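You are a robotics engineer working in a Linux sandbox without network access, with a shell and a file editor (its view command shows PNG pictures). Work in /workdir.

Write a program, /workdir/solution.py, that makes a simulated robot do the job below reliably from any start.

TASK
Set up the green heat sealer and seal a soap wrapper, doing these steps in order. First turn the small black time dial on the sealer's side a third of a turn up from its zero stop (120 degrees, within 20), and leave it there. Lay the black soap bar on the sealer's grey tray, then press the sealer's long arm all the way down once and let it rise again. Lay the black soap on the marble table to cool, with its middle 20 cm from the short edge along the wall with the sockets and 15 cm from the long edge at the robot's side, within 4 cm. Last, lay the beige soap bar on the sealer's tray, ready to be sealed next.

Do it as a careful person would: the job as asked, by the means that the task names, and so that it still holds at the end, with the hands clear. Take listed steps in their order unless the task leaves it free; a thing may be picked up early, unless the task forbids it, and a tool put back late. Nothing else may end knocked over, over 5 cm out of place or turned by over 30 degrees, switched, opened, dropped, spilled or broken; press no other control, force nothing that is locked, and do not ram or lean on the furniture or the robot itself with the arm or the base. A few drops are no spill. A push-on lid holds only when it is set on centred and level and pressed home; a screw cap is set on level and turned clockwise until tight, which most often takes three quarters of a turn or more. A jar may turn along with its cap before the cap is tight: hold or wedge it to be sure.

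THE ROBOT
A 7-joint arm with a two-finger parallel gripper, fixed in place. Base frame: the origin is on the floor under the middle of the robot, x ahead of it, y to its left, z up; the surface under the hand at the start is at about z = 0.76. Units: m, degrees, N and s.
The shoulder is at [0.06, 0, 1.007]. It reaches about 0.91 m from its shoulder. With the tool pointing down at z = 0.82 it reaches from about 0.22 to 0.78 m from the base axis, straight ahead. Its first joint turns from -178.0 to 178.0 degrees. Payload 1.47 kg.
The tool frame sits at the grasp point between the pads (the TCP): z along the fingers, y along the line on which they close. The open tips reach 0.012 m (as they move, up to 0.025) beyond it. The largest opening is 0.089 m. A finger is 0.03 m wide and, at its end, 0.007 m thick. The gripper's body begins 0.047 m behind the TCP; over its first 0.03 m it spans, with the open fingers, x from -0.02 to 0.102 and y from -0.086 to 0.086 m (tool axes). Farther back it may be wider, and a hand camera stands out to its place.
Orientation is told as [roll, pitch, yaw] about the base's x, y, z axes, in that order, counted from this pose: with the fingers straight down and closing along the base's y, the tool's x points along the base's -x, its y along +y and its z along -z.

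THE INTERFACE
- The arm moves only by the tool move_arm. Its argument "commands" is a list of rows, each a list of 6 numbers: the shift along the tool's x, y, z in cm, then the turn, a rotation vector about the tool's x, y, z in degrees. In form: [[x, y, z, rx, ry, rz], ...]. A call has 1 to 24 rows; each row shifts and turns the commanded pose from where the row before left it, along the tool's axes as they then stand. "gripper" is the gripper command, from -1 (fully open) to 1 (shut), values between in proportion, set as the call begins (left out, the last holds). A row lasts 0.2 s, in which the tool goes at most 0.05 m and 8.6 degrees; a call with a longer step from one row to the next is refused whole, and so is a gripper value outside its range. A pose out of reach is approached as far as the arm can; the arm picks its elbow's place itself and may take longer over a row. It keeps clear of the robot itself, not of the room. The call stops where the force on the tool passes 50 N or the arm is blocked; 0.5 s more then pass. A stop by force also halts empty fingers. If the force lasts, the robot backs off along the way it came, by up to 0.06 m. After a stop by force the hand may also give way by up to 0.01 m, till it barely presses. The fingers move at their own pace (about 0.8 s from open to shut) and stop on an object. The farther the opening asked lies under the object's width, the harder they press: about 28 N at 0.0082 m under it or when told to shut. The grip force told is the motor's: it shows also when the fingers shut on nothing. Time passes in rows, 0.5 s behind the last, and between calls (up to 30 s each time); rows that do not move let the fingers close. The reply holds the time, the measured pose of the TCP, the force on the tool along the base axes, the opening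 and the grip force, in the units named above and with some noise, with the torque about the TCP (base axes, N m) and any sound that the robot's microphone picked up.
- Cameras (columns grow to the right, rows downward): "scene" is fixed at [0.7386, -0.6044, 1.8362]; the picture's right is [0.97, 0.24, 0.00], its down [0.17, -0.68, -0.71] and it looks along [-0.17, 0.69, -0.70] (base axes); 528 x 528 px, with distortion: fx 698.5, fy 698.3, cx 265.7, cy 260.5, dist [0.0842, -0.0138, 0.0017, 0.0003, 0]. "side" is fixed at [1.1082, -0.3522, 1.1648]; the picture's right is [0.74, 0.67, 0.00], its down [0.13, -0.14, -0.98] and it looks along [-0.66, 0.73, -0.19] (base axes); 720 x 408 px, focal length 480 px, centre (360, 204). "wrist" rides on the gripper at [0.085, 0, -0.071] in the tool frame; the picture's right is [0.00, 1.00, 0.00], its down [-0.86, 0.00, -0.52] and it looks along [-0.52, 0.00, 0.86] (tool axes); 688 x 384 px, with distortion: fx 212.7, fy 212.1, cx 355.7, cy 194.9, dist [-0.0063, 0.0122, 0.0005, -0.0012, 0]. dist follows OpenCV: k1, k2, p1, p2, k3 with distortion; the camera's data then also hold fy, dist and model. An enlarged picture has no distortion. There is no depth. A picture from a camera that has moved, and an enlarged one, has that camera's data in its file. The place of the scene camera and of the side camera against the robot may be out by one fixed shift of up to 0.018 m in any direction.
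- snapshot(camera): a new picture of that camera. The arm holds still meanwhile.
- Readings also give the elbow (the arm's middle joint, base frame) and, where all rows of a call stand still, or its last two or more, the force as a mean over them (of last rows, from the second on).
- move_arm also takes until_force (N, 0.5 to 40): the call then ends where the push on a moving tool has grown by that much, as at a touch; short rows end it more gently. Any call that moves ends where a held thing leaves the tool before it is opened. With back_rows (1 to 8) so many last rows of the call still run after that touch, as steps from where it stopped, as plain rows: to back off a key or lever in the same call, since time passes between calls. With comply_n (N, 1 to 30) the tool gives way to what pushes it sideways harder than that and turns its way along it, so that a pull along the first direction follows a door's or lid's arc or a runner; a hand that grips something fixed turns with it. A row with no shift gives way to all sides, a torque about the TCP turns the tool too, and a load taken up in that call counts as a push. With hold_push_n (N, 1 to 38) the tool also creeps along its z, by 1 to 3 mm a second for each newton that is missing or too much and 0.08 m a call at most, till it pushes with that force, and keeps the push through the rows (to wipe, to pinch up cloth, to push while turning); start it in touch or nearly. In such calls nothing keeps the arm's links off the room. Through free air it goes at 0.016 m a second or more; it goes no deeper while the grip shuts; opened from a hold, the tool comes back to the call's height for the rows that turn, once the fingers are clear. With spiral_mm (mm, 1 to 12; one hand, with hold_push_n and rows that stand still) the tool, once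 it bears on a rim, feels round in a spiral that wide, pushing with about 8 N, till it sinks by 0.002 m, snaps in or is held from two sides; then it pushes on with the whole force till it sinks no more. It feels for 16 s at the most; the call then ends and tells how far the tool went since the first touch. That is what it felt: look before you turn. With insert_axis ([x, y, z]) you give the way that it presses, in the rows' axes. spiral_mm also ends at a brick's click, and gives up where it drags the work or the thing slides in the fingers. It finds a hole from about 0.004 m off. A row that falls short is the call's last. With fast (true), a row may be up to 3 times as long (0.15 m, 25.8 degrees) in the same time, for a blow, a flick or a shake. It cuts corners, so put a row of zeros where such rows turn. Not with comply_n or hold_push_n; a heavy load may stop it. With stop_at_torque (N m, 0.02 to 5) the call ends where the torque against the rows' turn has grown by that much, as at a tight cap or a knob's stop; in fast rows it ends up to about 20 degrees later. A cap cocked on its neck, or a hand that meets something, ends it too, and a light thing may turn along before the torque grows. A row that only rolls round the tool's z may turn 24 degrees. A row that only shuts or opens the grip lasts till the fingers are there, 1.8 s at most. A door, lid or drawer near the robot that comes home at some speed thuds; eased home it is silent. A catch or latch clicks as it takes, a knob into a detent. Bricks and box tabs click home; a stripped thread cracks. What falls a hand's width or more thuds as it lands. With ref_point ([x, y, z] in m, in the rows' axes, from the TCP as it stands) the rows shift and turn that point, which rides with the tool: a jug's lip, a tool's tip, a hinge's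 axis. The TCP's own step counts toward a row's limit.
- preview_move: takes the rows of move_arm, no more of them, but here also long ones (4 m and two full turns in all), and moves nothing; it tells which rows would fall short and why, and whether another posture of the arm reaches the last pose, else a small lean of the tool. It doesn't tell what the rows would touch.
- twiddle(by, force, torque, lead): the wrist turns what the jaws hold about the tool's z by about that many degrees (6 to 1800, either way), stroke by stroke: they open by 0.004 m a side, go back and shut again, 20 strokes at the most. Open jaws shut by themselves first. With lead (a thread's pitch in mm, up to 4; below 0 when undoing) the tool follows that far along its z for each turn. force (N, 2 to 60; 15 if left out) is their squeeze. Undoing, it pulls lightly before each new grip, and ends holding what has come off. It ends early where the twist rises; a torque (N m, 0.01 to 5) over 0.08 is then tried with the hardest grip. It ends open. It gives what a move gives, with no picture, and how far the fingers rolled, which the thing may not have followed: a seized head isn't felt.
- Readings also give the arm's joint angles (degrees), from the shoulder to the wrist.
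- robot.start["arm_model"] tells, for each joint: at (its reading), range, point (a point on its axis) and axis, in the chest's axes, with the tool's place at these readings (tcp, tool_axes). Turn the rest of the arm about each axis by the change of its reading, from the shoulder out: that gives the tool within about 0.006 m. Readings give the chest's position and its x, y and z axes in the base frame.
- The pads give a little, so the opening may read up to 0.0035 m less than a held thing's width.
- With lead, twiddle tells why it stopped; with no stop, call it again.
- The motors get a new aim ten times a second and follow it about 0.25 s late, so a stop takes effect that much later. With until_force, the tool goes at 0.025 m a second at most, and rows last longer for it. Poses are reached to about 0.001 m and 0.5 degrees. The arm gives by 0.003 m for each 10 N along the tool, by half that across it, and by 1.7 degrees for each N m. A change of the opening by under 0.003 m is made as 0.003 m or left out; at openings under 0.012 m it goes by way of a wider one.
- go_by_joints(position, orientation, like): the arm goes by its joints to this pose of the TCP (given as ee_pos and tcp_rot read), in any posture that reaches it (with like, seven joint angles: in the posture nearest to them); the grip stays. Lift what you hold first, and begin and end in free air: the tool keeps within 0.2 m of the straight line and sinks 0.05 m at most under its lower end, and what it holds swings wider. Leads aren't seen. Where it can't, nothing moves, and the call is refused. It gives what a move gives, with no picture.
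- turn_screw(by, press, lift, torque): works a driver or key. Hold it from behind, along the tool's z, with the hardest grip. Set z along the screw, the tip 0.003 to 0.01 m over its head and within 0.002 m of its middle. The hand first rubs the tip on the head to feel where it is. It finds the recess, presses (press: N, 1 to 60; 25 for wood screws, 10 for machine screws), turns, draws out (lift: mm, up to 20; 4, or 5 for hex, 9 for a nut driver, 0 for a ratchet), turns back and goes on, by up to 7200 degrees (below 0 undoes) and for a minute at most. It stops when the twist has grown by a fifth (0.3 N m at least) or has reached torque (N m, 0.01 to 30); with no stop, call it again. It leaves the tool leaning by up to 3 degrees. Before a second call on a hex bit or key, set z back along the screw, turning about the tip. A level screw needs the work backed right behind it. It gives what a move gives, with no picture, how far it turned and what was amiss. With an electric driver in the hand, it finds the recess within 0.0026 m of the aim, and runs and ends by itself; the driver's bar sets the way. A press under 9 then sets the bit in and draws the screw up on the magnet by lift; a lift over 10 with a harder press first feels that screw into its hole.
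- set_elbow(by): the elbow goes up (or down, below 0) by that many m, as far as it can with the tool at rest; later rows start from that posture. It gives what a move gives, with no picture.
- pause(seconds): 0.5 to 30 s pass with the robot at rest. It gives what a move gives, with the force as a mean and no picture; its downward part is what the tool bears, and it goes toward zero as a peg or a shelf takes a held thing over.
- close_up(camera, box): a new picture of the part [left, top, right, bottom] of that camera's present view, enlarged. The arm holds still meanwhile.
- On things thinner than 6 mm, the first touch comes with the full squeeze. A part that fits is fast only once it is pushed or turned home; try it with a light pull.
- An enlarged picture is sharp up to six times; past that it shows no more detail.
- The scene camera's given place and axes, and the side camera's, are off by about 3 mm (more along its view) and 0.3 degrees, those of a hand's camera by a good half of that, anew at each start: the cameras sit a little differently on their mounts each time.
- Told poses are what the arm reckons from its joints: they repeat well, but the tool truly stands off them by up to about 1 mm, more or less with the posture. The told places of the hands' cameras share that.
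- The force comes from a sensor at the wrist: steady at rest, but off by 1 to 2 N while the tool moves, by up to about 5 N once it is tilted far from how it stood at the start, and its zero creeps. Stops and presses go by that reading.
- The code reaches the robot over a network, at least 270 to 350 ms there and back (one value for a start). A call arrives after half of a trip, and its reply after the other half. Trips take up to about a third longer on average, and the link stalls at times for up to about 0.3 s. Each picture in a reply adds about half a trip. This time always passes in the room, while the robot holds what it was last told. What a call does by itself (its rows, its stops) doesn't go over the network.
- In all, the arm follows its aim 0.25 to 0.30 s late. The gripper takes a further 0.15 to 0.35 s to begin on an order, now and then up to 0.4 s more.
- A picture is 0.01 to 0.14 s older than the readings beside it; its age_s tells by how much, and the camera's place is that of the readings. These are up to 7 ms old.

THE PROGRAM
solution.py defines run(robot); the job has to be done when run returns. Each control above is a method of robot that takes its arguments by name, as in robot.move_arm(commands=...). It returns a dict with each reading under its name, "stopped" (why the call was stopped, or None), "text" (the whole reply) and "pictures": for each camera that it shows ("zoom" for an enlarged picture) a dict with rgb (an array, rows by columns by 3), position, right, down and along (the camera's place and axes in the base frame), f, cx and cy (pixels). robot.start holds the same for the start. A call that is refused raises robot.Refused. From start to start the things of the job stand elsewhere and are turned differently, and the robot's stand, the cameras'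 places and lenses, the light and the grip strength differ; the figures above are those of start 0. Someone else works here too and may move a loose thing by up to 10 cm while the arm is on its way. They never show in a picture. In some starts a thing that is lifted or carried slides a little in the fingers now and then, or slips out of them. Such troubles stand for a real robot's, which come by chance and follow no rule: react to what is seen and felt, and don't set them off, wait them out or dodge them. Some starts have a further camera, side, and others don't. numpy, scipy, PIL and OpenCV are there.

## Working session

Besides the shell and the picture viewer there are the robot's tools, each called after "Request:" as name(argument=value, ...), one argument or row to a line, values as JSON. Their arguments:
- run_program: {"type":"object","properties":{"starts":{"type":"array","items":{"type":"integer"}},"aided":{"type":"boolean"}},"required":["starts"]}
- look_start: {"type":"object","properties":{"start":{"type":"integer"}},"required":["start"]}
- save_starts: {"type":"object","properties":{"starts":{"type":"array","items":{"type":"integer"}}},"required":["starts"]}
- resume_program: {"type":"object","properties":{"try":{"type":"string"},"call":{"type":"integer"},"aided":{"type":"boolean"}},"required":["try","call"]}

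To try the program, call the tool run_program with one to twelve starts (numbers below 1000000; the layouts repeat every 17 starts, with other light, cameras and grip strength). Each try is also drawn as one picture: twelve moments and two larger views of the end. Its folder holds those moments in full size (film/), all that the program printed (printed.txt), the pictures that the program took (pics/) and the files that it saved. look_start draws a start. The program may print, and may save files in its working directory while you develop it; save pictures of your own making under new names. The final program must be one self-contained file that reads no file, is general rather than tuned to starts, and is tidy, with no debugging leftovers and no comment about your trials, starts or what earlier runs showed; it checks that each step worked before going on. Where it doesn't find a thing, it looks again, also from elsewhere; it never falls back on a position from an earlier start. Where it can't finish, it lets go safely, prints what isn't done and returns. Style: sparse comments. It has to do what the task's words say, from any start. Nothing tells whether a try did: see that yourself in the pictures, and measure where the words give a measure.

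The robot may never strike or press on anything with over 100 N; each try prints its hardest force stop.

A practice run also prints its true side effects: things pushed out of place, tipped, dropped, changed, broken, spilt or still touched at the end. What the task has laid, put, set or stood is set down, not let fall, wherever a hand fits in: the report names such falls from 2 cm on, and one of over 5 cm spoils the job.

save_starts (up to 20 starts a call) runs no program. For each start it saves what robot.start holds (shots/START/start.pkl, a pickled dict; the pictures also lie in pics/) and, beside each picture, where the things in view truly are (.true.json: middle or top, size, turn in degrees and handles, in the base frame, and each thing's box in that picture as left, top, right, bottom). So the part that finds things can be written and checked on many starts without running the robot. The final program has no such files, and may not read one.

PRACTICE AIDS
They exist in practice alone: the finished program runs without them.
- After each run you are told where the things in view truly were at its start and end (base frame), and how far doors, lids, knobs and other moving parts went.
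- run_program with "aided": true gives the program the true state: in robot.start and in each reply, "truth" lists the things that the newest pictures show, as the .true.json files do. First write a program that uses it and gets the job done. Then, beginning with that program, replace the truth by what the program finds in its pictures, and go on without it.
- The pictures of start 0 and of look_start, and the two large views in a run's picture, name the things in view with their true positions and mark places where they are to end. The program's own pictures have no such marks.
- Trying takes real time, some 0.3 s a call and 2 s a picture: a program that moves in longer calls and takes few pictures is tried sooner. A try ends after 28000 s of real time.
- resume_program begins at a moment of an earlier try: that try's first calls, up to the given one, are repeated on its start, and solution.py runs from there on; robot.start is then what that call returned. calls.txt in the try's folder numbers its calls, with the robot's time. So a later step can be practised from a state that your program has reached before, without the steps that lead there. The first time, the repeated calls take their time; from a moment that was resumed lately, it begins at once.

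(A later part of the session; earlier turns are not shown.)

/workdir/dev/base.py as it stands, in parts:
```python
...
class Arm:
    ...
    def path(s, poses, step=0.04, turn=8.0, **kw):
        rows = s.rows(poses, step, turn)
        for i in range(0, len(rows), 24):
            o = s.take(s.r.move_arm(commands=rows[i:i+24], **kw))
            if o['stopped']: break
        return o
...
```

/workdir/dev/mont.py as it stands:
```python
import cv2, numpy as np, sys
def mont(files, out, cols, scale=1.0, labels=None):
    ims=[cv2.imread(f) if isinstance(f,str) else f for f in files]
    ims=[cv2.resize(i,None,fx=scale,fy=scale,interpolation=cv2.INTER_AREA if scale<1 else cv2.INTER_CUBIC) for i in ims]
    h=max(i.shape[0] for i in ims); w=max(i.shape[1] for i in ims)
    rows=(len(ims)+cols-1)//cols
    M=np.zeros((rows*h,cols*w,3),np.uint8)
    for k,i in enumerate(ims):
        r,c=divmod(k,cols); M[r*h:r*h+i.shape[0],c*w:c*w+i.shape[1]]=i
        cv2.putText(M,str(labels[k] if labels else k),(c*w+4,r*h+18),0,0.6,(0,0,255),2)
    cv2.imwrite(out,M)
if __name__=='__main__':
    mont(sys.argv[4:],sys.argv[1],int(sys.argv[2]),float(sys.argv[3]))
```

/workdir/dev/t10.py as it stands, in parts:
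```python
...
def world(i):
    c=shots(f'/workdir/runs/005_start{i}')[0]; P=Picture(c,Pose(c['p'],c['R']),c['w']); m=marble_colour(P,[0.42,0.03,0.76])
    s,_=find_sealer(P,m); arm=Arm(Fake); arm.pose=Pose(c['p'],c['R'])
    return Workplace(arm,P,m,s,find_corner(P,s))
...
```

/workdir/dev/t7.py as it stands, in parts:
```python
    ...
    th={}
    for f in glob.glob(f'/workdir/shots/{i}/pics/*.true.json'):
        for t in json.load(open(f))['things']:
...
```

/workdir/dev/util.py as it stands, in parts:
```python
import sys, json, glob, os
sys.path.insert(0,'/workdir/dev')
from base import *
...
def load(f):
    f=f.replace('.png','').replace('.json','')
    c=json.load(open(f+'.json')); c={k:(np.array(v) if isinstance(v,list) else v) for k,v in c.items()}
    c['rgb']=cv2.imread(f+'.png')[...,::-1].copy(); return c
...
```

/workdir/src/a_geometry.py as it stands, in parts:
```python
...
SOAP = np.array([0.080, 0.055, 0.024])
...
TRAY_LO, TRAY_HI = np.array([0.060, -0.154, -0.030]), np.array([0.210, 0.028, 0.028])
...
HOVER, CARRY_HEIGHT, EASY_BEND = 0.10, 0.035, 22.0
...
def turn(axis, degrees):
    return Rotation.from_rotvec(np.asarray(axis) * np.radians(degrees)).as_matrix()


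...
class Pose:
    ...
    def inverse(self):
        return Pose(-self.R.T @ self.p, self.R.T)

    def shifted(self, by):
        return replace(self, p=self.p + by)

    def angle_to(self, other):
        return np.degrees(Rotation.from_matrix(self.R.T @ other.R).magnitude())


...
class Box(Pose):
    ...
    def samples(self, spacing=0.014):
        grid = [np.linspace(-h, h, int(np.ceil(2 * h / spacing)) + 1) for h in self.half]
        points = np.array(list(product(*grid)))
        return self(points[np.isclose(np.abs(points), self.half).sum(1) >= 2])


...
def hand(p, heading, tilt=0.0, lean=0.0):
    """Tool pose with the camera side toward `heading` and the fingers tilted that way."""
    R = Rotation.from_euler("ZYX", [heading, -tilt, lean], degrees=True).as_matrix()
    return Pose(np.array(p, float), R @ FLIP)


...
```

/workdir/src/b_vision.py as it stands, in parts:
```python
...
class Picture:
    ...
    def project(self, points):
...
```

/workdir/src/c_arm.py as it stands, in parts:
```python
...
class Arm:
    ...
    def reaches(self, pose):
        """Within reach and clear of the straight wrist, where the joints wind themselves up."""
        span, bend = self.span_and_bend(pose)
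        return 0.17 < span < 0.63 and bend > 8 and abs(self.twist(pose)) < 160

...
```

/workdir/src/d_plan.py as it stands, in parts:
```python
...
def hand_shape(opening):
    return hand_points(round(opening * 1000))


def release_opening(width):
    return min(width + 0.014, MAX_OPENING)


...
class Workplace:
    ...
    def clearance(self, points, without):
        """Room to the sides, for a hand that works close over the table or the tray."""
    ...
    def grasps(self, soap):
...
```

Request:
run_program(
  starts=[17,18,19,20,21,22,23,24,25,26,27,28],
)

```text
start 17: the program ran to its end; ended at 259 s after 119 calls; force stops 0; side effects: none; picture: runs/013_start17/film.png
truly, at the start (base frame, m): sealer time dial middle [0.62, 0.292, 0.79], turned to 0.0 degrees (shut 0.0, open 240.0); soap bar middle [0.475, 0.087, 0.772], turned 175.0 degrees; sealer tray top [0.755, 0.271, 0.818], turned 0.0 degrees; sealer arm middle [0.743, 0.34, 0.912], turned to 22.0 degrees (shut 22.0, open 0.0); marble table top [0.8, -0.515, 0.76], turned -90.0 degrees; soap bar middle [0.466, 0.238, 0.772], turned 113.0 degrees
truly, at the end (base frame, m): sealer time dial middle [0.62, 0.292, 0.79], turned to 117.9 degrees (shut 0.0, open 240.0); soap bar middle [0.362, 0.25, 0.772], turned 135.0 degrees; sealer tray top [0.755, 0.271, 0.818], turned 0.0 degrees; sealer arm middle [0.743, 0.34, 0.912], turned to 22.0 degrees (shut 22.0, open 0.0); marble table top [0.8, -0.515, 0.76], turned -90.0 degrees; soap bar middle [0.752, 0.235, 0.83], turned -150.0 degrees; heat sealer plug middle [0.515, 0.458, 0.93], turned 0.0 degrees; zip pouch middle [0.715, 0.075, 0.776], turned -86.0 degrees; heat sealer middle [0.725, 0.262, 0.81], turned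 0.0 degrees; heat sealer cord middle [0.523, 0.422, 0.804]
truly, parts that move: sealer time dial turns from 0 (shut) to 240 (open) degrees: 0 at the start, 0 to 117.9 on the way, 117.9 at the end; sealer arm turns from 22 (shut) to 0 (open) degrees: 22 at the start, -0 to 22 on the way, 22 at the end; parcel scale tare button slides from 0 (shut) to 2 (open) mm: -0 at the start, -0 to -0 on the way, -0 at the end; printer power key slides from 0 (shut) to 2 (open) mm: -0 at the start, -0 to -0 on the way, -0 at the end; printer lid turns from 0 (shut) to 100 (open) degrees: -0 at the start, -0 to -0 on the way, -0 at the end
Done: the dial is set, the black soap is sealed and cooling, the beige soap is on the tray.

start 18: the program ran to its end; ended at 230 s after 107 calls; force stops 0; side effects: none; picture: runs/013_start18/film.png
truly, at the start (base frame, m): sealer time dial middle [0.62, 0.292, 0.79], turned to 0.0 degrees (shut 0.0, open 240.0); soap bar middle [0.554, 0.074, 0.772], turned -6.0 degrees; sealer tray top [0.755, 0.271, 0.818], turned 0.0 degrees; sealer arm middle [0.743, 0.34, 0.912], turned to 22.0 degrees (shut 22.0, open 0.0); marble table top [0.8, -0.515, 0.76], turned -90.0 degrees; soap bar middle [0.495, 0.24, 0.772], turned -35.0 degrees; heat sealer plug middle [0.515, 0.458, 0.93], turned 0.0 degrees; heat sealer cord middle [0.523, 0.422, 0.804]
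truly, at the end (base frame, m): sealer time dial middle [0.62, 0.292, 0.79], turned to 120.9 degrees (shut 0.0, open 240.0); soap bar middle [0.367, 0.248, 0.772], turned 120.0 degrees; sealer tray top [0.755, 0.271, 0.818], turned 0.0 degrees; sealer arm middle [0.743, 0.34, 0.912], turned to 22.0 degrees (shut 22.0, open 0.0); marble table top [0.8, -0.515, 0.76], turned -90.0 degrees; soap bar middle [0.748, 0.237, 0.83], turned 30.0 degrees; heat sealer plug middle [0.515, 0.458, 0.93], turned 0.0 degrees; zip pouch middle [0.715, 0.075, 0.776], turned -86.0 degrees; heat sealer middle [0.725, 0.262, 0.81], turned 0.0 degrees; heat sealer cord middle [0.523, 0.422, 0.804]
truly, parts that move: sealer time dial turns from 0 (shut) to 240 (open) degrees: 0 at the start, 0 to 120.9 on the way, 120.9 at the end; sealer arm turns from 22 (shut) to 0 (open) degrees: 22 at the start, -0 to 22 on the way, 22 at the end; parcel scale tare button slides from 0 (shut) to 2 (open) mm: -0 at the start, -0 to -0 on the way, -0 at the end; printer power key slides from 0 (shut) to 2 (open) mm: -0 at the start, -0 to -0 on the way, -0 at the end; printer lid turns from 0 (shut) to 100 (open) degrees: -0 at the start, -0 to -0 on the way, -0 at the end
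Done: the dial is set, the black soap is sealed and cooling, the beige soap is on the tray.

start 19: the program ran to its end; ended at 274 s after 135 calls; force stops 0; side effects: none; picture: runs/013_start19/film.png
truly, at the start (base frame, m): sealer time dial middle [0.62, 0.292, 0.79], turned to 0.0 degrees (shut 0.0, open 240.0); soap bar middle [0.317, -0.046, 0.772], turned -158.0 degrees; sealer tray top [0.755, 0.271, 0.818], turned 0.0 degrees; sealer arm middle [0.743, 0.34, 0.912], turned to 22.0 degrees (shut 22.0, open 0.0); marble table top [0.8, -0.515, 0.76], turned -90.0 degrees; soap bar middle [0.426, 0.38, 0.772], turned -138.0 degrees
truly, at the end (base frame, m): sealer time dial middle [0.62, 0.292, 0.79], turned to 120.8 degrees (shut 0.0, open 240.0); soap bar middle [0.371, 0.251, 0.772], turned 119.0 degrees; sealer tray top [0.755, 0.271, 0.818], turned 0.0 degrees; sealer arm middle [0.743, 0.34, 0.912], turned to 22.0 degrees (shut 22.0, open 0.0); marble table top [0.8, -0.515, 0.76], turned -90.0 degrees; soap bar middle [0.741, 0.224, 0.83], turned -150.0 degrees; heat sealer plug middle [0.515, 0.458, 0.93], turned 0.0 degrees; zip pouch middle [0.715, 0.075, 0.776], turned -86.0 degrees; heat sealer middle [0.725, 0.262, 0.81], turned 0.0 degrees; heat sealer cord middle [0.523, 0.422, 0.804]
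truly, parts that move: sealer time dial turns from 0 (shut) to 240 (open) degrees: 0 at the start, 0 to 120.8 on the way, 120.8 at the end; sealer arm turns from 22 (shut) to 0 (open) degrees: 22 at the start, -0 to 22 on the way, 22 at the end; parcel scale tare button slides from 0 (shut) to 2 (open) mm: -0 at the start, -0 to -0 on the way, -0 at the end; printer power key slides from 0 (shut) to 2 (open) mm: -0 at the start, -0 to -0 on the way, -0 at the end; printer lid turns from 0 (shut) to 100 (open) degrees: -0 at the start, -0 to -0 on the way, -0 at the end
Done: the dial is set, the black soap is sealed and cooling, the beige soap is on the tray.

start 20: the program ran to its end; ended at 251 s after 114 calls; force stops 0; side effects: none; picture: runs/013_start20/film.png
truly, at the start (base frame, m): sealer time dial middle [0.62, 0.292, 0.79], turned to 0.0 degrees (shut 0.0, open 240.0); soap bar middle [0.387, -0.116, 0.772], turned 103.0 degrees; sealer tray top [0.755, 0.271, 0.818], turned 0.0 degrees; sealer arm middle [0.743, 0.34, 0.912], turned to 22.0 degrees (shut 22.0, open 0.0); soap bar middle [0.468, 0.353, 0.772], turned 113.0 degrees
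truly, at the end (base frame, m): sealer time dial middle [0.62, 0.292, 0.79], turned to 120.5 degrees (shut 0.0, open 240.0); soap bar middle [0.371, 0.244, 0.772], turned 119.0 degrees; sealer tray top [0.755, 0.271, 0.818], turned 0.0 degrees; sealer arm middle [0.743, 0.34, 0.912], turned to 22.0 degrees (shut 22.0, open 0.0); marble table top [0.8, -0.515, 0.76], turned -90.0 degrees; soap bar middle [0.747, 0.226, 0.83], turned 30.0 degrees; heat sealer plug middle [0.515, 0.458, 0.93], turned 0.0 degrees; zip pouch middle [0.715, 0.075, 0.776], turned -86.0 degrees; heat sealer middle [0.725, 0.262, 0.81], turned 0.0 degrees; heat sealer cord middle [0.523, 0.422, 0.804]
truly, parts that move: sealer time dial turns from 0 (shut) to 240 (open) degrees: 0 at the start, 0 to 120.5 on the way, 120.5 at the end; sealer arm turns from 22 (shut) to 0 (open) degrees: 22 at the start, -0 to 22 on the way, 22 at the end; parcel scale tare button slides from 0 (shut) to 2 (open) mm: -0 at the start, -0 to -0 on the way, -0 at the end; printer power key slides from 0 (shut) to 2 (open) mm: -0 at the start, -0 to -0 on the way, -0 at the end; printer lid turns from 0 (shut) to 100 (open) degrees: -0 at the start, -0 to -0 on the way, -0 at the end
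Done: the dial is set, the black soap is sealed and cooling, the beige soap is on the tray.

start 21: the program ran to its end; ended at 233 s after 108 calls; force stops 0; side effects: none; picture: runs/013_start21/film.png
truly, at the start (base frame, m): sealer time dial middle [0.62, 0.292, 0.79], turned to 0.0 degrees (shut 0.0, open 240.0); soap bar middle [0.411, 0.121, 0.772], turned 109.0 degrees; sealer tray top [0.755, 0.271, 0.818], turned 0.0 degrees; sealer arm middle [0.743, 0.34, 0.912], turned to 22.0 degrees (shut 22.0, open 0.0); soap bar middle [0.327, 0.107, 0.772], turned -87.0 degrees
truly, at the end (base frame, m): sealer time dial middle [0.62, 0.292, 0.79], turned to 121.1 degrees (shut 0.0, open 240.0); soap bar middle [0.362, 0.245, 0.772], turned 120.0 degrees; sealer tray top [0.755, 0.271, 0.818], turned 0.0 degrees; sealer arm middle [0.743, 0.34, 0.912], turned to 22.0 degrees (shut 22.0, open 0.0); marble table top [0.8, -0.515, 0.76], turned -90.0 degrees; soap bar middle [0.75, 0.238, 0.83], turned -150.0 degrees; heat sealer plug middle [0.515, 0.458, 0.93], turned 0.0 degrees; zip pouch middle [0.715, 0.075, 0.776], turned -86.0 degrees; heat sealer middle [0.725, 0.262, 0.81], turned 0.0 degrees; heat sealer cord middle [0.523, 0.422, 0.804]
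truly, parts that move: sealer time dial turns from 0 (shut) to 240 (open) degrees: 0 at the start, 0 to 121.1 on the way, 121.1 at the end; sealer arm turns from 22 (shut) to 0 (open) degrees: 22 at the start, -0 to 22 on the way, 22 at the end; parcel scale tare button slides from 0 (shut) to 2 (open) mm: -0 at the start, -0 to -0 on the way, -0 at the end
Done: the dial is set, the black soap is sealed and cooling, the beige soap is on the tray.

start 22: the program ran to its end; ended at 232 s after 105 calls; force stops 0; side effects: none; picture: runs/013_start22/film.png
truly, at the start (base frame, m): sealer time dial middle [0.62, 0.293, 0.79], turned to 0.0 degrees (shut 0.0, open 240.0); soap bar middle [0.385, -0.092, 0.772], turned 1.0 degrees; sealer tray top [0.755, 0.271, 0.818], turned 0.0 degrees; sealer arm middle [0.743, 0.34, 0.912], turned to 22.0 degrees (shut 22.0, open 0.0); marble table top [0.8, -0.515, 0.76], turned -90.0 degrees; soap bar middle [0.48, 0.018, 0.772], turned -177.0 degrees; heat sealer plug middle [0.515, 0.458, 0.93], turned 0.0 degrees
truly, at the end (base frame, m): sealer time dial middle [0.62, 0.293, 0.79], turned to 120.4 degrees (shut 0.0, open 240.0); soap bar middle [0.368, 0.252, 0.772], turned 120.0 degrees; sealer tray top [0.755, 0.271, 0.818], turned 0.0 degrees; sealer arm middle [0.743, 0.34, 0.912], turned to 22.0 degrees (shut 22.0, open 0.0); marble table top [0.8, -0.515, 0.76], turned -90.0 degrees; soap bar middle [0.742, 0.225, 0.83], turned -150.0 degrees; heat sealer plug middle [0.515, 0.458, 0.93], turned 0.0 degrees; zip pouch middle [0.715, 0.075, 0.776], turned -86.0 degrees; heat sealer middle [0.725, 0.263, 0.81], turned 0.0 degrees; heat sealer cord middle [0.523, 0.422, 0.804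]
truly, parts that move: sealer time dial turns from 0 (shut) to 240 (open) degrees: 0 at the start, 0 to 120.4 on the way, 120.4 at the end; sealer arm turns from 22 (shut) to 0 (open) degrees: 22 at the start, -0 to 22 on the way, 22 at the end; parcel scale tare button slides from 0 (shut) to 2 (open) mm: -0 at the start, -0 to -0 on the way, -0 at the end; printer power key slides from 0 (shut) to 2 (open) mm: -0 at the start, -0 to -0 on the way, -0 at the end; printer lid turns from 0 (shut) to 100 (open) degrees: -0 at the start, -0 to -0 on the way, -0 at the end
Done: the dial is set, the black soap is sealed and cooling, the beige soap is on the tray.

start 23: the program ran to its end; ended at 253 s after 119 calls; force stops 0; side effects: none; picture: runs/013_start23/film.png
truly, at the start (base frame, m): sealer time dial middle [0.62, 0.292, 0.79], turned to 0.0 degrees (shut 0.0, open 240.0); soap bar middle [0.388, 0.21, 0.772], turned -88.0 degrees; sealer tray top [0.755, 0.271, 0.818], turned 0.0 degrees; sealer arm middle [0.743, 0.34, 0.912], turned to 22.0 degrees (shut 22.0, open 0.0); soap bar middle [0.488, -0.014, 0.772], turned -85.0 degrees
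truly, at the end (base frame, m): sealer time dial middle [0.62, 0.292, 0.79], turned to 121.5 degrees (shut 0.0, open 240.0); soap bar middle [0.368, 0.244, 0.772], turned 120.0 degrees; sealer tray top [0.755, 0.271, 0.818], turned 0.0 degrees; sealer arm middle [0.743, 0.34, 0.912], turned to 22.0 degrees (shut 22.0, open 0.0); marble table top [0.8, -0.515, 0.76], turned -90.0 degrees; soap bar middle [0.751, 0.241, 0.83], turned 30.0 degrees; heat sealer plug middle [0.515, 0.458, 0.93], turned 0.0 degrees; zip pouch middle [0.715, 0.075, 0.776], turned -86.0 degrees; heat sealer middle [0.725, 0.262, 0.81], turned 0.0 degrees; heat sealer cord middle [0.523, 0.422, 0.804]
truly, parts that move: sealer time dial turns from 0 (shut) to 240 (open) degrees: 0 at the start, 0 to 121.5 on the way, 121.5 at the end; sealer arm turns from 22 (shut) to 0 (open) degrees: 22 at the start, -0 to 22 on the way, 22 at the end; parcel scale tare button slides from 0 (shut) to 2 (open) mm: -0 at the start, -0 to -0 on the way, -0 at the end
Done: the dial is set, the black soap is sealed and cooling, the beige soap is on the tray.

start 24: the program ran to its end; ended at 233 s after 108 calls; force stops 0; side effects: none; picture: runs/013_start24/film.png
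truly, at the start (base frame, m): sealer time dial middle [0.67, 0.242, 0.79], turned to 0.0 degrees (shut 0.0, open 240.0); soap bar middle [0.416, 0.084, 0.772], turned 137.0 degrees; sealer tray top [0.805, 0.221, 0.818], turned 0.0 degrees; sealer arm middle [0.793, 0.29, 0.912], turned to 22.0 degrees (shut 22.0, open 0.0); marble table top [0.85, -0.565, 0.76], turned -90.0 degrees; soap bar middle [0.54, 0.178, 0.772], turned -129.0 degrees
truly, at the end (base frame, m): sealer time dial middle [0.67, 0.242, 0.79], turned to 117.6 degrees (shut 0.0, open 240.0); soap bar middle [0.424, 0.194, 0.772], turned 106.0 degrees; sealer tray top [0.805, 0.221, 0.818], turned 0.0 degrees; sealer arm middle [0.793, 0.29, 0.912], turned to 22.0 degrees (shut 22.0, open 0.0); marble table top [0.85, -0.565, 0.76], turned -90.0 degrees; soap bar middle [0.791, 0.18, 0.83], turned -150.0 degrees; heat sealer plug middle [0.565, 0.408, 0.93], turned 0.0 degrees; zip pouch middle [0.765, 0.025, 0.776], turned -86.0 degrees; heat sealer middle [0.775, 0.212, 0.81], turned 0.0 degrees; heat sealer cord middle [0.573, 0.372, 0.804]
truly, parts that move: sealer time dial turns from 0 (shut) to 240 (open) degrees: 0 at the start, 0 to 117.6 on the way, 117.6 at the end; sealer arm turns from 22 (shut) to 0 (open) degrees: 22 at the start, -0 to 22 on the way, 22 at the end; parcel scale tare button slides from 0 (shut) to 2 (open) mm: -0 at the start, -0 to -0 on the way, -0 at the end; printer power key slides from 0 (shut) to 2 (open) mm: -0 at the start, -0 to -0 on the way, -0 at the end; printer lid turns from 0 (shut) to 100 (open) degrees: -0 at the start, -0 to -0 on the way, -0 at the end
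Done: the dial is set, the black soap is sealed and cooling, the beige soap is on the tray.

start 25: the program ran to its end; ended at 252 s after 111 calls; force stops 0; side effects: none; picture: runs/013_start25/film.png
truly, at the start (base frame, m): sealer time dial middle [0.67, 0.242, 0.79], turned to 0.0 degrees (shut 0.0, open 240.0); soap bar middle [0.396, 0.109, 0.772], turned 159.0 degrees; sealer tray top [0.805, 0.221, 0.818], turned 0.0 degrees; sealer arm middle [0.793, 0.29, 0.912], turned to 22.0 degrees (shut 22.0, open 0.0); soap bar middle [0.459, -0.089, 0.772], turned -83.0 degrees
truly, at the end (base frame, m): sealer time dial middle [0.67, 0.242, 0.79], turned to 118.2 degrees (shut 0.0, open 240.0); soap bar middle [0.422, 0.2, 0.772], turned 105.0 degrees; sealer tray top [0.805, 0.221, 0.818], turned 0.0 degrees; sealer arm middle [0.793, 0.29, 0.912], turned to 22.0 degrees (shut 22.0, open 0.0); marble table top [0.85, -0.565, 0.76], turned -90.0 degrees; soap bar middle [0.802, 0.189, 0.83], turned 30.0 degrees; heat sealer plug middle [0.565, 0.408, 0.93], turned 0.0 degrees; zip pouch middle [0.765, 0.025, 0.776], turned -86.0 degrees; heat sealer middle [0.775, 0.212, 0.81], turned 0.0 degrees; heat sealer cord middle [0.573, 0.372, 0.804]
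truly, parts that move: sealer time dial turns from 0 (shut) to 240 (open) degrees: 0 at the start, 0 to 118.2 on the way, 118.2 at the end; sealer arm turns from 22 (shut) to 0 (open) degrees: 22 at the start, -0 to 22 on the way, 22 at the end; parcel scale tare button slides from 0 (shut) to 2 (open) mm: -0 at the start, -0 to -0 on the way, -0 at the end; printer power key slides from 0 (shut) to 2 (open) mm: -0 at the start, -0 to -0 on the way, -0 at the end
Done: the dial is set, the black soap is sealed and cooling, the beige soap is on the tray.

start 26: the program ran to its end; ended at 246 s after 109 calls; force stops 0; side effects: none; picture: runs/013_start26/film.png
truly, at the start (base frame, m): sealer time dial middle [0.62, 0.292, 0.79], turned to 0.0 degrees (shut 0.0, open 240.0); soap bar middle [0.453, 0.036, 0.772], turned 156.0 degrees; sealer tray top [0.755, 0.271, 0.818], turned 0.0 degrees; sealer arm middle [0.743, 0.34, 0.912], turned to 22.0 degrees (shut 22.0, open 0.0); marble table top [0.8, -0.515, 0.76], turned -90.0 degrees; soap bar middle [0.33, 0.132, 0.772], turned 62.0 degrees; heat sealer plug middle [0.515, 0.458, 0.93], turned 0.0 degrees; heat sealer cord middle [0.523, 0.422, 0.804]
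truly, at the end (base frame, m): sealer time dial middle [0.62, 0.292, 0.79], turned to 120.7 degrees (shut 0.0, open 240.0); soap bar middle [0.366, 0.247, 0.772], turned 121.0 degrees; sealer tray top [0.755, 0.271, 0.818], turned 0.0 degrees; sealer arm middle [0.743, 0.34, 0.912], turned to 22.0 degrees (shut 22.0, open 0.0); marble table top [0.8, -0.515, 0.76], turned -90.0 degrees; soap bar middle [0.751, 0.239, 0.83], turned -150.0 degrees; heat sealer plug middle [0.515, 0.458, 0.93], turned 0.0 degrees; zip pouch middle [0.715, 0.075, 0.776], turned -86.0 degrees; heat sealer middle [0.725, 0.262, 0.81], turned 0.0 degrees; heat sealer cord middle [0.523, 0.422, 0.804]
truly, parts that move: sealer time dial turns from 0 (shut) to 240 (open) degrees: 0 at the start, 0 to 120.7 on the way, 120.7 at the end; sealer arm turns from 22 (shut) to 0 (open) degrees: 22 at the start, -0 to 22 on the way, 22 at the end; parcel scale tare button slides from 0 (shut) to 2 (open) mm: -0 at the start, -0 to -0 on the way, -0 at the end; printer power key slides from 0 (shut) to 2 (open) mm: -0 at the start, -0 to -0 on the way, -0 at the end; printer lid turns from 0 (shut) to 100 (open) degrees: -0 at the start, -0 to -0 on the way, -0 at the end
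Done: the dial is set, the black soap is sealed and cooling, the beige soap is on the tray.

start 27: the program ran to its end; ended at 285 s after 138 calls; force stops 0; side effects: none; picture: runs/013_start27/film.png
truly, at the start (base frame, m): sealer time dial middle [0.62, 0.193, 0.79], turned to 0.0 degrees (shut 0.0, open 240.0); soap bar middle [0.414, -0.138, 0.772], turned -117.0 degrees; sealer tray top [0.755, 0.171, 0.818], turned 0.0 degrees; sealer arm middle [0.743, 0.24, 0.912], turned to 22.0 degrees (shut 22.0, open 0.0); marble table top [0.8, -0.615, 0.76], turned -90.0 degrees; soap bar middle [0.316, 0.008, 0.772], turned 122.0 degrees
truly, at the end (base frame, m): sealer time dial middle [0.62, 0.193, 0.79], turned to 119.9 degrees (shut 0.0, open 240.0); soap bar middle [0.367, 0.144, 0.772], turned -75.0 degrees; sealer tray top [0.755, 0.171, 0.818], turned 0.0 degrees; sealer arm middle [0.743, 0.24, 0.912], turned to 22.0 degrees (shut 22.0, open 0.0); marble table top [0.8, -0.615, 0.76], turned -90.0 degrees; soap bar middle [0.751, 0.14, 0.83], turned 29.0 degrees; heat sealer plug middle [0.515, 0.358, 0.93], turned 0.0 degrees; zip pouch middle [0.715, -0.025, 0.776], turned -86.0 degrees; heat sealer middle [0.725, 0.162, 0.81], turned 0.0 degrees; heat sealer cord middle [0.523, 0.322, 0.804]
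truly, parts that move: sealer time dial turns from 0 (shut) to 240 (open) degrees: 0 at the start, 0 to 119.9 on the way, 119.9 at the end; sealer arm turns from 22 (shut) to 0 (open) degrees: 22 at the start, -0 to 22 on the way, 22 at the end; parcel scale tare button slides from 0 (shut) to 2 (open) mm: -0 at the start, -0 to -0 on the way, -0 at the end; printer power key slides from 0 (shut) to 2 (open) mm: -0 at the start, -0 to -0 on the way, -0 at the end; printer lid turns from 0 (shut) to 100 (open) degrees: -0 at the start, -0 to -0 on the way, -0 at the end
Done: the dial is set, the black soap is sealed and cooling, the beige soap is on the tray.

start 28: the program ran to its end; ended at 226 s after 110 calls; force stops 0; side effects: none; picture: runs/013_start28/film.png
truly, at the start (base frame, m): sealer time dial middle [0.67, 0.242, 0.79], turned to 0.0 degrees (shut 0.0, open 240.0); soap bar middle [0.549, 0.014, 0.772], turned 1.0 degrees; sealer tray top [0.805, 0.221, 0.818], turned 0.0 degrees; sealer arm middle [0.793, 0.29, 0.912], turned to 22.0 degrees (shut 22.0, open 0.0); marble table top [0.85, -0.565, 0.76], turned -90.0 degrees; soap bar middle [0.552, 0.193, 0.772], turned 72.0 degrees; heat sealer plug middle [0.565, 0.408, 0.93], turned 0.0 degrees
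truly, at the end (base frame, m): sealer time dial middle [0.67, 0.242, 0.79], turned to 119.3 degrees (shut 0.0, open 240.0); soap bar middle [0.424, 0.198, 0.772], turned 16.0 degrees; sealer tray top [0.805, 0.221, 0.818], turned 0.0 degrees; sealer arm middle [0.793, 0.29, 0.912], turned to 22.0 degrees (shut 22.0, open 0.0); marble table top [0.85, -0.565, 0.76], turned -90.0 degrees; soap bar middle [0.798, 0.179, 0.83], turned 15.0 degrees; heat sealer plug middle [0.565, 0.408, 0.93], turned 0.0 degrees; zip pouch middle [0.765, 0.025, 0.776], turned -86.0 degrees; heat sealer middle [0.775, 0.212, 0.81], turned 0.0 degrees; heat sealer cord middle [0.573, 0.372, 0.804]
truly, parts that move: sealer time dial turns from 0 (shut) to 240 (open) degrees: 0 at the start, 0 to 119.3 on the way, 119.3 at the end; sealer arm turns from 22 (shut) to 0 (open) degrees: 22 at the start, -0 to 22 on the way, 22 at the end; parcel scale tare button slides from 0 (shut) to 2 (open) mm: -0 at the start, -0 to -0 on the way, -0 at the end; printer power key slides from 0 (shut) to 2 (open) mm: -0 at the start, -0 to -0 on the way, -0 at the end; printer lid turns from 0 (shut) to 100 (open) degrees: -0 at the start, -0 to -0 on the way, -0 at the end
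Done: the dial is set, the black soap is sealed and cooling, the beige soap is on the tray.
```

```bash
cd /workdir && python dev/brief.py 013; ls runs/013_start19 runs/013_start19/film
```

```text
013_start17 J i d0 d0 T d117 pick-bl ok low1 laid seal i thud#58 i pick-bl ok low1 laid pick-be pick-be J ok low5 laid loc-bl i
013_start18 J i d0 d0 T d121 pick-bl ok low-0 laid seal i thud#58 i pick-bl ok low-1 laid pick-be J ok low0 laid loc-bl i
013_start19 J i d0 d0 T d121 pick-bl ok [#42 stopped in row 8: the held thing left the tool; the commanded pose is ] LOST pick-bl ok low-1 laid seal i thud#72 i pick-bl ok low-0 laid pick-be J ok [#109 stopped in row 5: the held thing left the tool; the commanded pose is ] LOST pick-be ok low0 laid loc-bl i
013_start20 J i d0 d0 T d120 pick-bl ok low0 laid seal i J thud#61 i pick-bl ok low-2 laid pick-be J ok low-0 laid loc-bl i
013_start21 J i d0 d0 T d121 pick-bl ok low2 laid seal i thud#59 i pick-bl ok low9 laid pick-be ok low14 laid loc-bl i
013_start22 J i d0 d0 T d120 pick-bl ok low0 laid seal i thud#58 i pick-bl ok low6 laid pick-be ok low-0 laid loc-bl i
013_start23 J i d0 d0 T d121 pick-bl pick-bl ok low1 laid seal i J thud#70 i pick-bl ok low-1 laid pick-be J ok low1 laid loc-bl i
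013_start24 J i d0 d0 T d117 pick-bl ok low5 laid seal i thud#59 i pick-bl ok low-2 laid pick-be ok low0 laid loc-bl i
013_start25 J i d0 d1 T d118 pick-bl ok low-0 laid seal i thud#59 i pick-bl ok low-0 laid pick-be ok low-0 laid loc-bl J i
013_start26 J i d0 d0 T d122 pick-bl ok low4 laid seal i i pick-bl ok low-0 laid pick-be ok low-0 laid loc-bl J i
013_start27 J i d0 d0 T d120 pick-bl ok low-1 laid seal i thud#59 i pick-bl ok [#76 stopped in row 16: the held thing left the tool; the commanded pose is] LOST loc-bl pick-bl ok low-1 laid pick-be ok [#112 stopped in row 11: the held thing left the tool; the commanded pose is] LOST pick-be ok low0 laid loc-bl i
013_start28 J i d1 d0 T d119 pick-bl ok low0 laid seal i thud#59 i pick-bl ok low-1 laid pick-be ok low9 laid loc-bl i
runs/013_start19:
calls.txt
dev.log
film
film.png
log.pkl
pics
printed.txt
solution.py

runs/013_start19/film:
00_0s.png
01_21s.png
02_37s.png
03_54s.png
04_75s.png
05_93s.png
06_117s.png
07_143s.png
08_174s.png
09_208s.png
10_246s.png
11_274s.png
```

View /workdir/runs/013_start19/film.png

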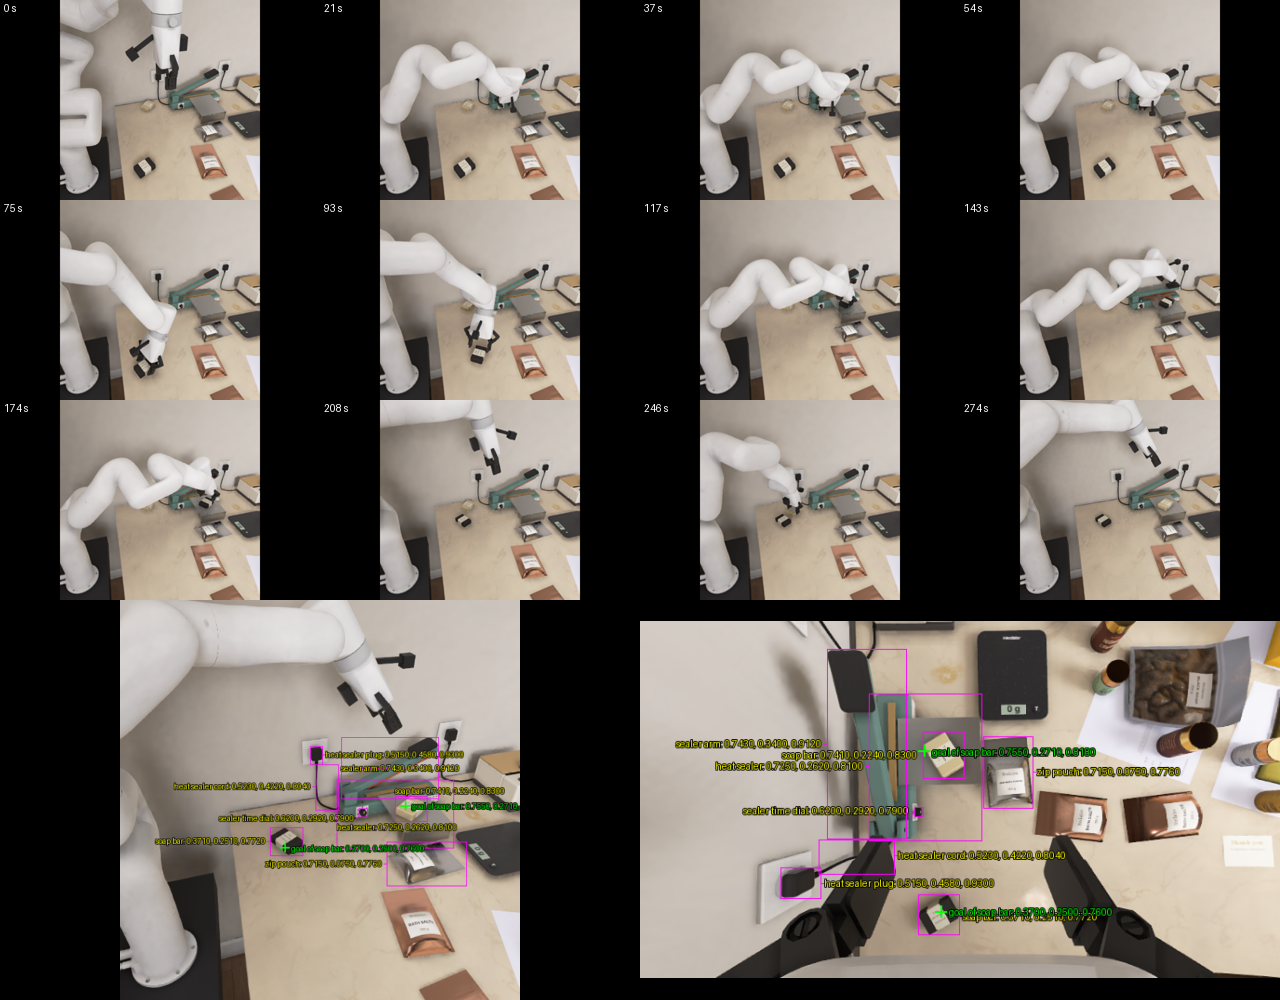

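```bash
cd /workdir && grep -A12 -E "^ +> lower" runs/013_start21/dev.log | cut -c1-190 | grep -v find_soap | tail -26; python - <<'EOF'
import sys,json,numpy as np; sys.path.insert(0,'/workdir/dev')
from util import *
for s in (0,7):
  for cam in ('scene','wrist'):
    f=glob.glob('/workdir/shots/%d/pics/*%s.png'%(s,cam))[0]; c=load(f); T=json.load(open(f.replace('.png','.true.json')))
    T=T if isinstance(T,list) else T.get('things',T)
    t=[x for x in T if x['name']=='sealer tray']
    if not t: continue
    t=t[0]; print(t)
    for a,b in ((0.124,0.18),(0.18,0.124)):
        P=np.array(t['top'])+np.array([[i*a/2,j*b/2,0] for i in (-1,1) for j in (-1,1)]); uv=project(c,P); print(cam,a,b,np.round([*uv.min(0),*uv.max(0)]))
EOF
```

```text
        #50 move_ 2  t 105.2 [0.7453, 0.2343, 0.9496] F [0.3, -0.8, 0.2] w 0.0692 0.0 q [35, 36, -23, 81, 28, 42, -29]  
      #51 snapshot []
--
        > lower <[0.3636 0.2427 0.7902] h120.0 t26.0 l-0.0>
          #80 pause 0  t 179.4 [0.3636, 0.2438, 0.8249] F [-0.38, 0.49, -1.47] w 0.0548 25.3 q [25, 1, 3, 143, 39, 44, -123]  
          #81 move_ 24 {'until_force': 4} t 183.2 [0.364, 0.2423, 0.7991] F [-1.1, 0.7, 0.0] w 0.0548 24.9 q [25, 6, 4, 143, 42, 41, -127]  stopped in row 15: the force on the tool changed b
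          #82 pause 0  t 184.7 [0.3642, 0.2423, 0.7991] F [-0.79, 0.77, -0.07] w 0.0548 25.2 q [25, 6, 4, 143, 42, 41, -127]  
        < lower  0.0089
      < lay ['black'] True
      > rise 0.0690
        #83 move_ 1 {'gripper': -0.55} t 186.1 [0.3642, 0.2423, 0.7992] F [-0.55, 0.69, -0.27] w 0.0692 0.0 q [25, 6, 4, 143, 42, 41, -127]  
        #84 move_ 3  t 187.6 [0.3638, 0.2424, 0.8339] F [-0.6, 0.6, -0.5] w 0.0692 0.1 q [24, 0, 3, 143, 38, 46, -122]  
        #85 move_ 2  t 189.0 [0.3635, 0.2423, 0.8988] F [-0.8, 0.4, -0.4] w 0.0692 0.0 q [23, -8, 3, 140, 33, 55, -115]  
      #86 snapshot []
--
        > lower <[0.746  0.2348 0.8485] h30.0 t26.0 l0.0>
          #98 pause 0  t 214.2 [0.7463, 0.2353, 0.8841] F [0.57, -0.34, -0.97] w 0.0548 24.5 q [30, 40, -16, 84, 27, 33, -30]  
          #99 move_ 24 {'until_force': 4} t 217.6 [0.7457, 0.2353, 0.8621] F [0.6, -0.2, 0.6] w 0.0548 24.9 q [30, 42, -15, 85, 28, 31, -30]  stopped in row 12: the force on the tool changed
          #100 pause 0  t 219.0 [0.7457, 0.2353, 0.8621] F [0.65, -0.26, 0.41] w 0.0548 24.9 q [30, 42, -15, 85, 28, 31, -30]  
        < lower  0.0136
      < lay ['beige'] True
      > rise 0.0690
        #101 move_ 1 {'gripper': -0.55} t 220.5 [0.7457, 0.2353, 0.8621] F [0.66, -0.3, 0.19] w 0.0692 0.1 q [30, 42, -15, 85, 28, 31, -30]  
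        #102 move_ 3  t 222.1 [0.7456, 0.2352, 0.8968] F [0.3, -0.4, -0.3] w 0.0692 0.0 q [31, 39, -16, 84, 26, 34, -28]  
        #103 move_ 2  t 223.4 [0.7451, 0.2351, 0.9612] F [1.1, -0.2, -0.2] w 0.0692 0.1 q [31, 35, -18, 80, 22, 43, -25]  
      #104 snapshot []
{'name': 'sealer tray', 'top': [0.755, 0.271, 0.818], 'size': [0.124, 0.18], 'yaw': 0.0}
scene 0.124 0.18 [344. 293. 422. 377.]
scene 0.18 0.124 [332. 300. 436. 368.]
{'name': 'sealer tray', 'top': [0.755, 0.271, 0.818], 'size': [0.124, 0.18], 'yaw': 0.0}
wrist 0.124 0.18 [337. 249. 400. 277.]
wrist 0.18 0.124 [346. 241. 391. 283.]
{'name': 'sealer tray', 'top': [0.805, 0.221, 0.818], 'size': [0.124, 0.18], 'yaw': 0.0}
scene 0.124 0.18 [239. 357. 391. 472.]
scene 0.18 0.124 [249. 350. 385. 482.]
{'name': 'sealer tray', 'top': [0.805, 0.221, 0.818], 'size': [0.124, 0.18], 'yaw': 0.0}
wrist 0.124 0.18 [371. 226. 435. 257.]
wrist 0.18 0.124 [379. 219. 427. 263.]
```

```bash
cd /workdir && python - <<'EOF'
import json,glob
T=json.load(open(glob.glob('/workdir/shots/0/pics/*scene.true.json')[0])); T=T if isinstance(T,list) else T.get('things',T)
for t in T: print(t)
EOF
cat dev/t10.py; grep -h -E "^ +> lower" runs/013_*/dev.log | awk '$5>0.83' | cut -c1-80
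```

```text
{'name': 'sealer time dial', 'centre': [0.62, 0.292, 0.79], 'handles': [[0.62, 0.29, 0.79]], 'moves': 'turns', 'axis': [0.0, 1.0, 0.0], 'pivot': [0.62, 0.3, 0.79], 'now': 0.0, 'shut_open': [0.0, 240.0], 'box': [313, 315, 325, 328]}
{'name': 'soap bar', 'centre': [0.475, 0.087, 0.772], 'size': [0.08, 0.055, 0.024], 'yaw': 175.0, 'tilt': 0, 'foot_top_z': [0.76, 0.784], 'box': [192, 378, 244, 419]}
{'name': 'sealer tray', 'top': [0.755, 0.271, 0.818], 'size': [0.124, 0.18], 'yaw': 0.0}
{'name': 'sealer arm', 'centre': [0.743, 0.34, 0.912], 'handles': [[0.815, 0.34, 0.971]], 'moves': 'turns', 'axis': [0.0, -1.0, 0.0], 'pivot': [0.585, 0.34, 0.845], 'now': 22.0, 'shut_open': [22.0, 0.0], 'box': [297, 246, 464, 298]}
{'name': 'marble table', 'top': [0.8, -0.515, 0.76], 'size': [1.89, 1.12], 'yaw': -90.0}
{'name': 'soap bar', 'centre': [0.466, 0.238, 0.772], 'size': [0.08, 0.055, 0.024], 'yaw': 113.0, 'tilt': 0, 'foot_top_z': [0.76, 0.784], 'box': [220, 315, 253, 355]}
{'name': 'heat sealer plug', 'centre': [0.515, 0.458, 0.93], 'size': [0.036, 0.04, 0.043], 'yaw': 0.0, 'tilt': 90, 'foot_top_z': [0.91, 0.95], 'box': [275, 198, 294, 225]}
import sys,time,pickle,glob,json
sys.path.insert(0,'/workdir/dev')
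from util import shots
exec(''.join(open(f).read() for f in sorted(glob.glob('/workdir/src/[a-d]_*.py'))))
np.set_printoptions(precision=3,suppress=True,linewidth=200)
class Fake: start=pickle.load(open('/workdir/shots/0/start.pkl','rb'))
def world(i):
    c=shots(f'/workdir/runs/005_start{i}')[0]; P=Picture(c,Pose(c['p'],c['R']),c['w']); m=marble_colour(P,[0.42,0.03,0.76])
    s,_=find_sealer(P,m); arm=Arm(Fake); arm.pose=Pose(c['p'],c['R'])
    return Workplace(arm,P,m,s,find_corner(P,s))
def desc(w,p):
    h,t,l=Rotation.from_matrix(p.R@FLIP).as_euler('ZYX',degrees=True); return 'tw%d t%d b%d'%(w.arm.twist(p),-round(t),w.arm.bend(p))
def do(w,col,spots,tag):
    t0=time.time(); g=w.plan_grasp(col,spots); t1=time.time()-t0
    if g is None: print('  ',tag,col,'NO PLAN %.1fs'%t1); return False
    held=g.inverse()@w.soaps[col]; c,pl=w.plan_placing(col,g,held,spots)
    w.arm.pose=Pose(g.p+CARRY_HEIGHT*Z,g.R); shape=np.vstack([hand_shape(g.width),held.samples()]); t0=time.time()
    r=w.route(pl.shifted(CARRY_HEIGHT*Z),shape,0.018,col); t2=time.time()-t0
    wall=min(WALL_GAP-w.corner.inverse()(p(shape))[:,1].max() for p in r)
    print('  ',tag,col,desc(w,g),'w%.3f o%.3f'%(g.width,g.opening),'cr %.2f'%w.grasp_crowding(col,g),'->',desc(w,pl),(pl@held).p-w.sealer.p,'c %.2f'%c,'n',len(r),'maxz %.3f'%max((p@held).p[2]-0.772 for p in r),'wall %.3f'%wall,'minb %d'%min(w.arm.bend(p) for p in r),'%.1fs %.1fs'%(t1,t2))
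    w.soaps[col]=pl@held; return True
if __name__=='__main__':
  for i in range(1,13):
    w=world(i); print(i)
    for col,sp,tag in (('black',w.tray_spots(),'tray'),('black',w.cooling_spots(),'cool'),('beige',w.tray_spots(),'tray')):
        if not do(w,col,sp,tag):
            do(w,col,w.spare_spots(),'spare'); do(w,col,sp,tag)
        > lower <[0.7483 0.2214 0.8471] h30.0 t10.0 l0.0>
        > lower <[0.7458 0.2318 0.8492] h30.0 t26.0 l0.0>
        > lower <[0.7388 0.2308 0.8455] h30.0 t10.0 l0.0>
        > lower <[0.7465 0.2353 0.8476] h30.0 t26.0 l0.0>
        > lower <[0.7475 0.2344 0.8476] h30.0 t26.0 l0.0>
        > lower <[0.74   0.2242 0.8455] h30.0 t10.0 l0.0>
        > lower <[0.7439 0.2383 0.8476] h30.0 t26.0 l0.0>
        > lower <[0.7465 0.2278 0.8455] h30.0 t10.0 l0.0>
        > lower <[0.746  0.2348 0.8485] h30.0 t26.0 l0.0>
        > lower <[0.746  0.2348 0.8485] h30.0 t26.0 l0.0>
        > lower <[0.7421 0.226  0.8458] h30.0 t10.0 l0.0>
        > lower <[0.7421 0.226  0.8458] h30.0 t10.0 l0.0>
        > lower <[0.7478 0.2382 0.8463] h30.0 t26.0 l-0.0>
        > lower <[0.7478 0.2382 0.8463] h30.0 t26.0 l0.0>
        > lower <[0.7974 0.1907 0.8462] h30.0 t26.0 l0.0>
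        > lower <[0.7888 0.1794 0.8454] h30.0 t18.0 l0.0>
        > lower <[0.7975 0.1875 0.8485] h30.0 t26.0 l0.0>
        > lower <[0.7975 0.1875 0.8485] h30.0 t26.0 l0.0>
        > lower <[0.7473 0.2361 0.8473] h30.0 t26.0 l0.0>
        > lower <[0.7473 0.2361 0.8473] h30.0 t26.0 l0.0>
        > lower <[0.7478 0.1387 0.8474] h30.0 t26.0 l0.0>
        > lower <[0.7478 0.1387 0.8474] h30.0 t26.0 l0.0>
        > lower <[0.8028 0.1911 0.8425] h60.0 t35.0 l0.0>
        > lower <[0.7958 0.178  0.8466] h15.0 t18.0 l0.0>
```

```bash
cd /workdir && cat > dev/t15.py <<'EOF'
from t10 import *
import itertools
for i in (1,7,10):
    w=world(i); soap=w.soaps['black']=Box(np.array([0.4,0.0,0.772]),np.eye(3),SOAP/2); w.soaps.pop('beige',None)
    print('D',w.sealer.p)
    for tilt in (0,10,18,26,35):
        g=min(((c,g) for c,g in w.grasps(soap) if abs(g.angle_to(hand(g.p,0,tilt)))<1),key=lambda r:r[0])[1]; held=g.inverse()@soap
        shape=np.vstack([hand_shape(release_opening(g.width)),held.samples()]); row=[]
        for x,y in ((.132,-.045),(.145,-.045),(.132,-.052),(.145,-.052),(.132,-.06),(.145,-.06),(.132,-.066),(.122,-.066),(.132,-.072)):
            best=(-1,0)
            for yaw in range(0,360,15):
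                pose=Pose(w.sealer([x,y,TRAY_HI[2]])+SOAP[2]/2*Z,turn(Z,yaw))@held.inverse()
                if w.arm.reaches(pose) and w.arm.reaches(pose.shifted(HOVER*Z)):
                    best=max(best,(min(w.clearance(pose(shape)+h*Z,'black') for h in np.linspace(0,HOVER,4)),yaw))
            row.append('%3.0f@%3d'%(1000*best[0],best[1]) if best[0]>-1 else '   -   ')
        print(' tilt',tilt,' '.join(row))
EOF
cd dev && python t15.py
```

```text
D [0.621 0.303 0.79 ]
 tilt 0    -       -       -       -       -       -       -       -       -   
 tilt 10    -       -       -       -       -       -       -     15@ 30    -   
 tilt 18  -1@ 30  -0@ 30   5@ 30   6@ 30  13@ 30  13@ 30  18@ 30  18@ 30  18@ 30
 tilt 26   2@ 60   2@ 30   8@ 30   8@ 30  16@ 30  16@ 30  18@ 75  18@ 75  18@ 75
 tilt 35   3@ 30   3@ 30   9@ 30   9@ 30  16@ 30  16@ 30  18@ 75  18@ 90  18@ 75
D [0.669 0.248 0.79 ]
 tilt 0    -       -       -       -       -       -       -       -       -   
 tilt 10    -       -       -       -       -       -       -       -       -   
 tilt 18    -       -       -       -       -       -     11@ 15  18@ 30  16@ 15
 tilt 26   1@ 30   2@ 30   8@ 30   8@ 30  16@ 30  16@ 30  18@ 45  18@ 45  18@ 45
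 tilt 35   3@ 30   3@ 30   9@ 30   9@ 30  16@ 30  16@ 30  18@ 45  18@ 45  18@ 60
D [0.622 0.199 0.79 ]
 tilt 0    -       -       -       -       -       -       -       -       -   
 tilt 10  -5@ 30 -10@ 15   2@ 30   2@ 30   9@ 30   9@ 30  15@ 30  15@ 30  18@ 30
 tilt 18  -1@ 30  -1@ 30   4@ 30   6@ 30  12@ 30  13@ 30  18@ 30  18@ 30  18@ 30
 tilt 26   1@ 60   2@ 30   7@ 30   7@ 30  15@ 30  15@ 30  18@ 75  18@ 75  18@ 75
 tilt 35   3@ 30   3@ 30   9@ 30   9@ 30  17@ 30  17@ 30  18@ 75  18@ 90  18@ 75
```

```bash
cd /workdir && python - <<'EOF'
import re,glob,cv2,numpy as np
ims=[]
for s in (21,22,28,24):
    d='runs/013_start%d'%s; L=open(d+'/dev.log').read().split('\n'); fs=sorted(f for f in glob.glob(d+'/pics/*.png') if '/000_' not in f)
    k=-1; row=[]
    for l in L:
        if re.search(r'#\d+ (snapshot|close_up)',l): k+=1
        if '< lower' in l:
            im=cv2.imread(fs[k])[90:384,180:530].copy(); cv2.putText(im,'%d low %s'%(s,l.split()[-1]),(5,20),0,0.6,(0,0,255),2); row.append(im)
    ims.append(np.vstack(row[:3]))
cv2.imwrite('dev/m1.png',np.hstack(ims))
EOF
```

```text
(no output)
```

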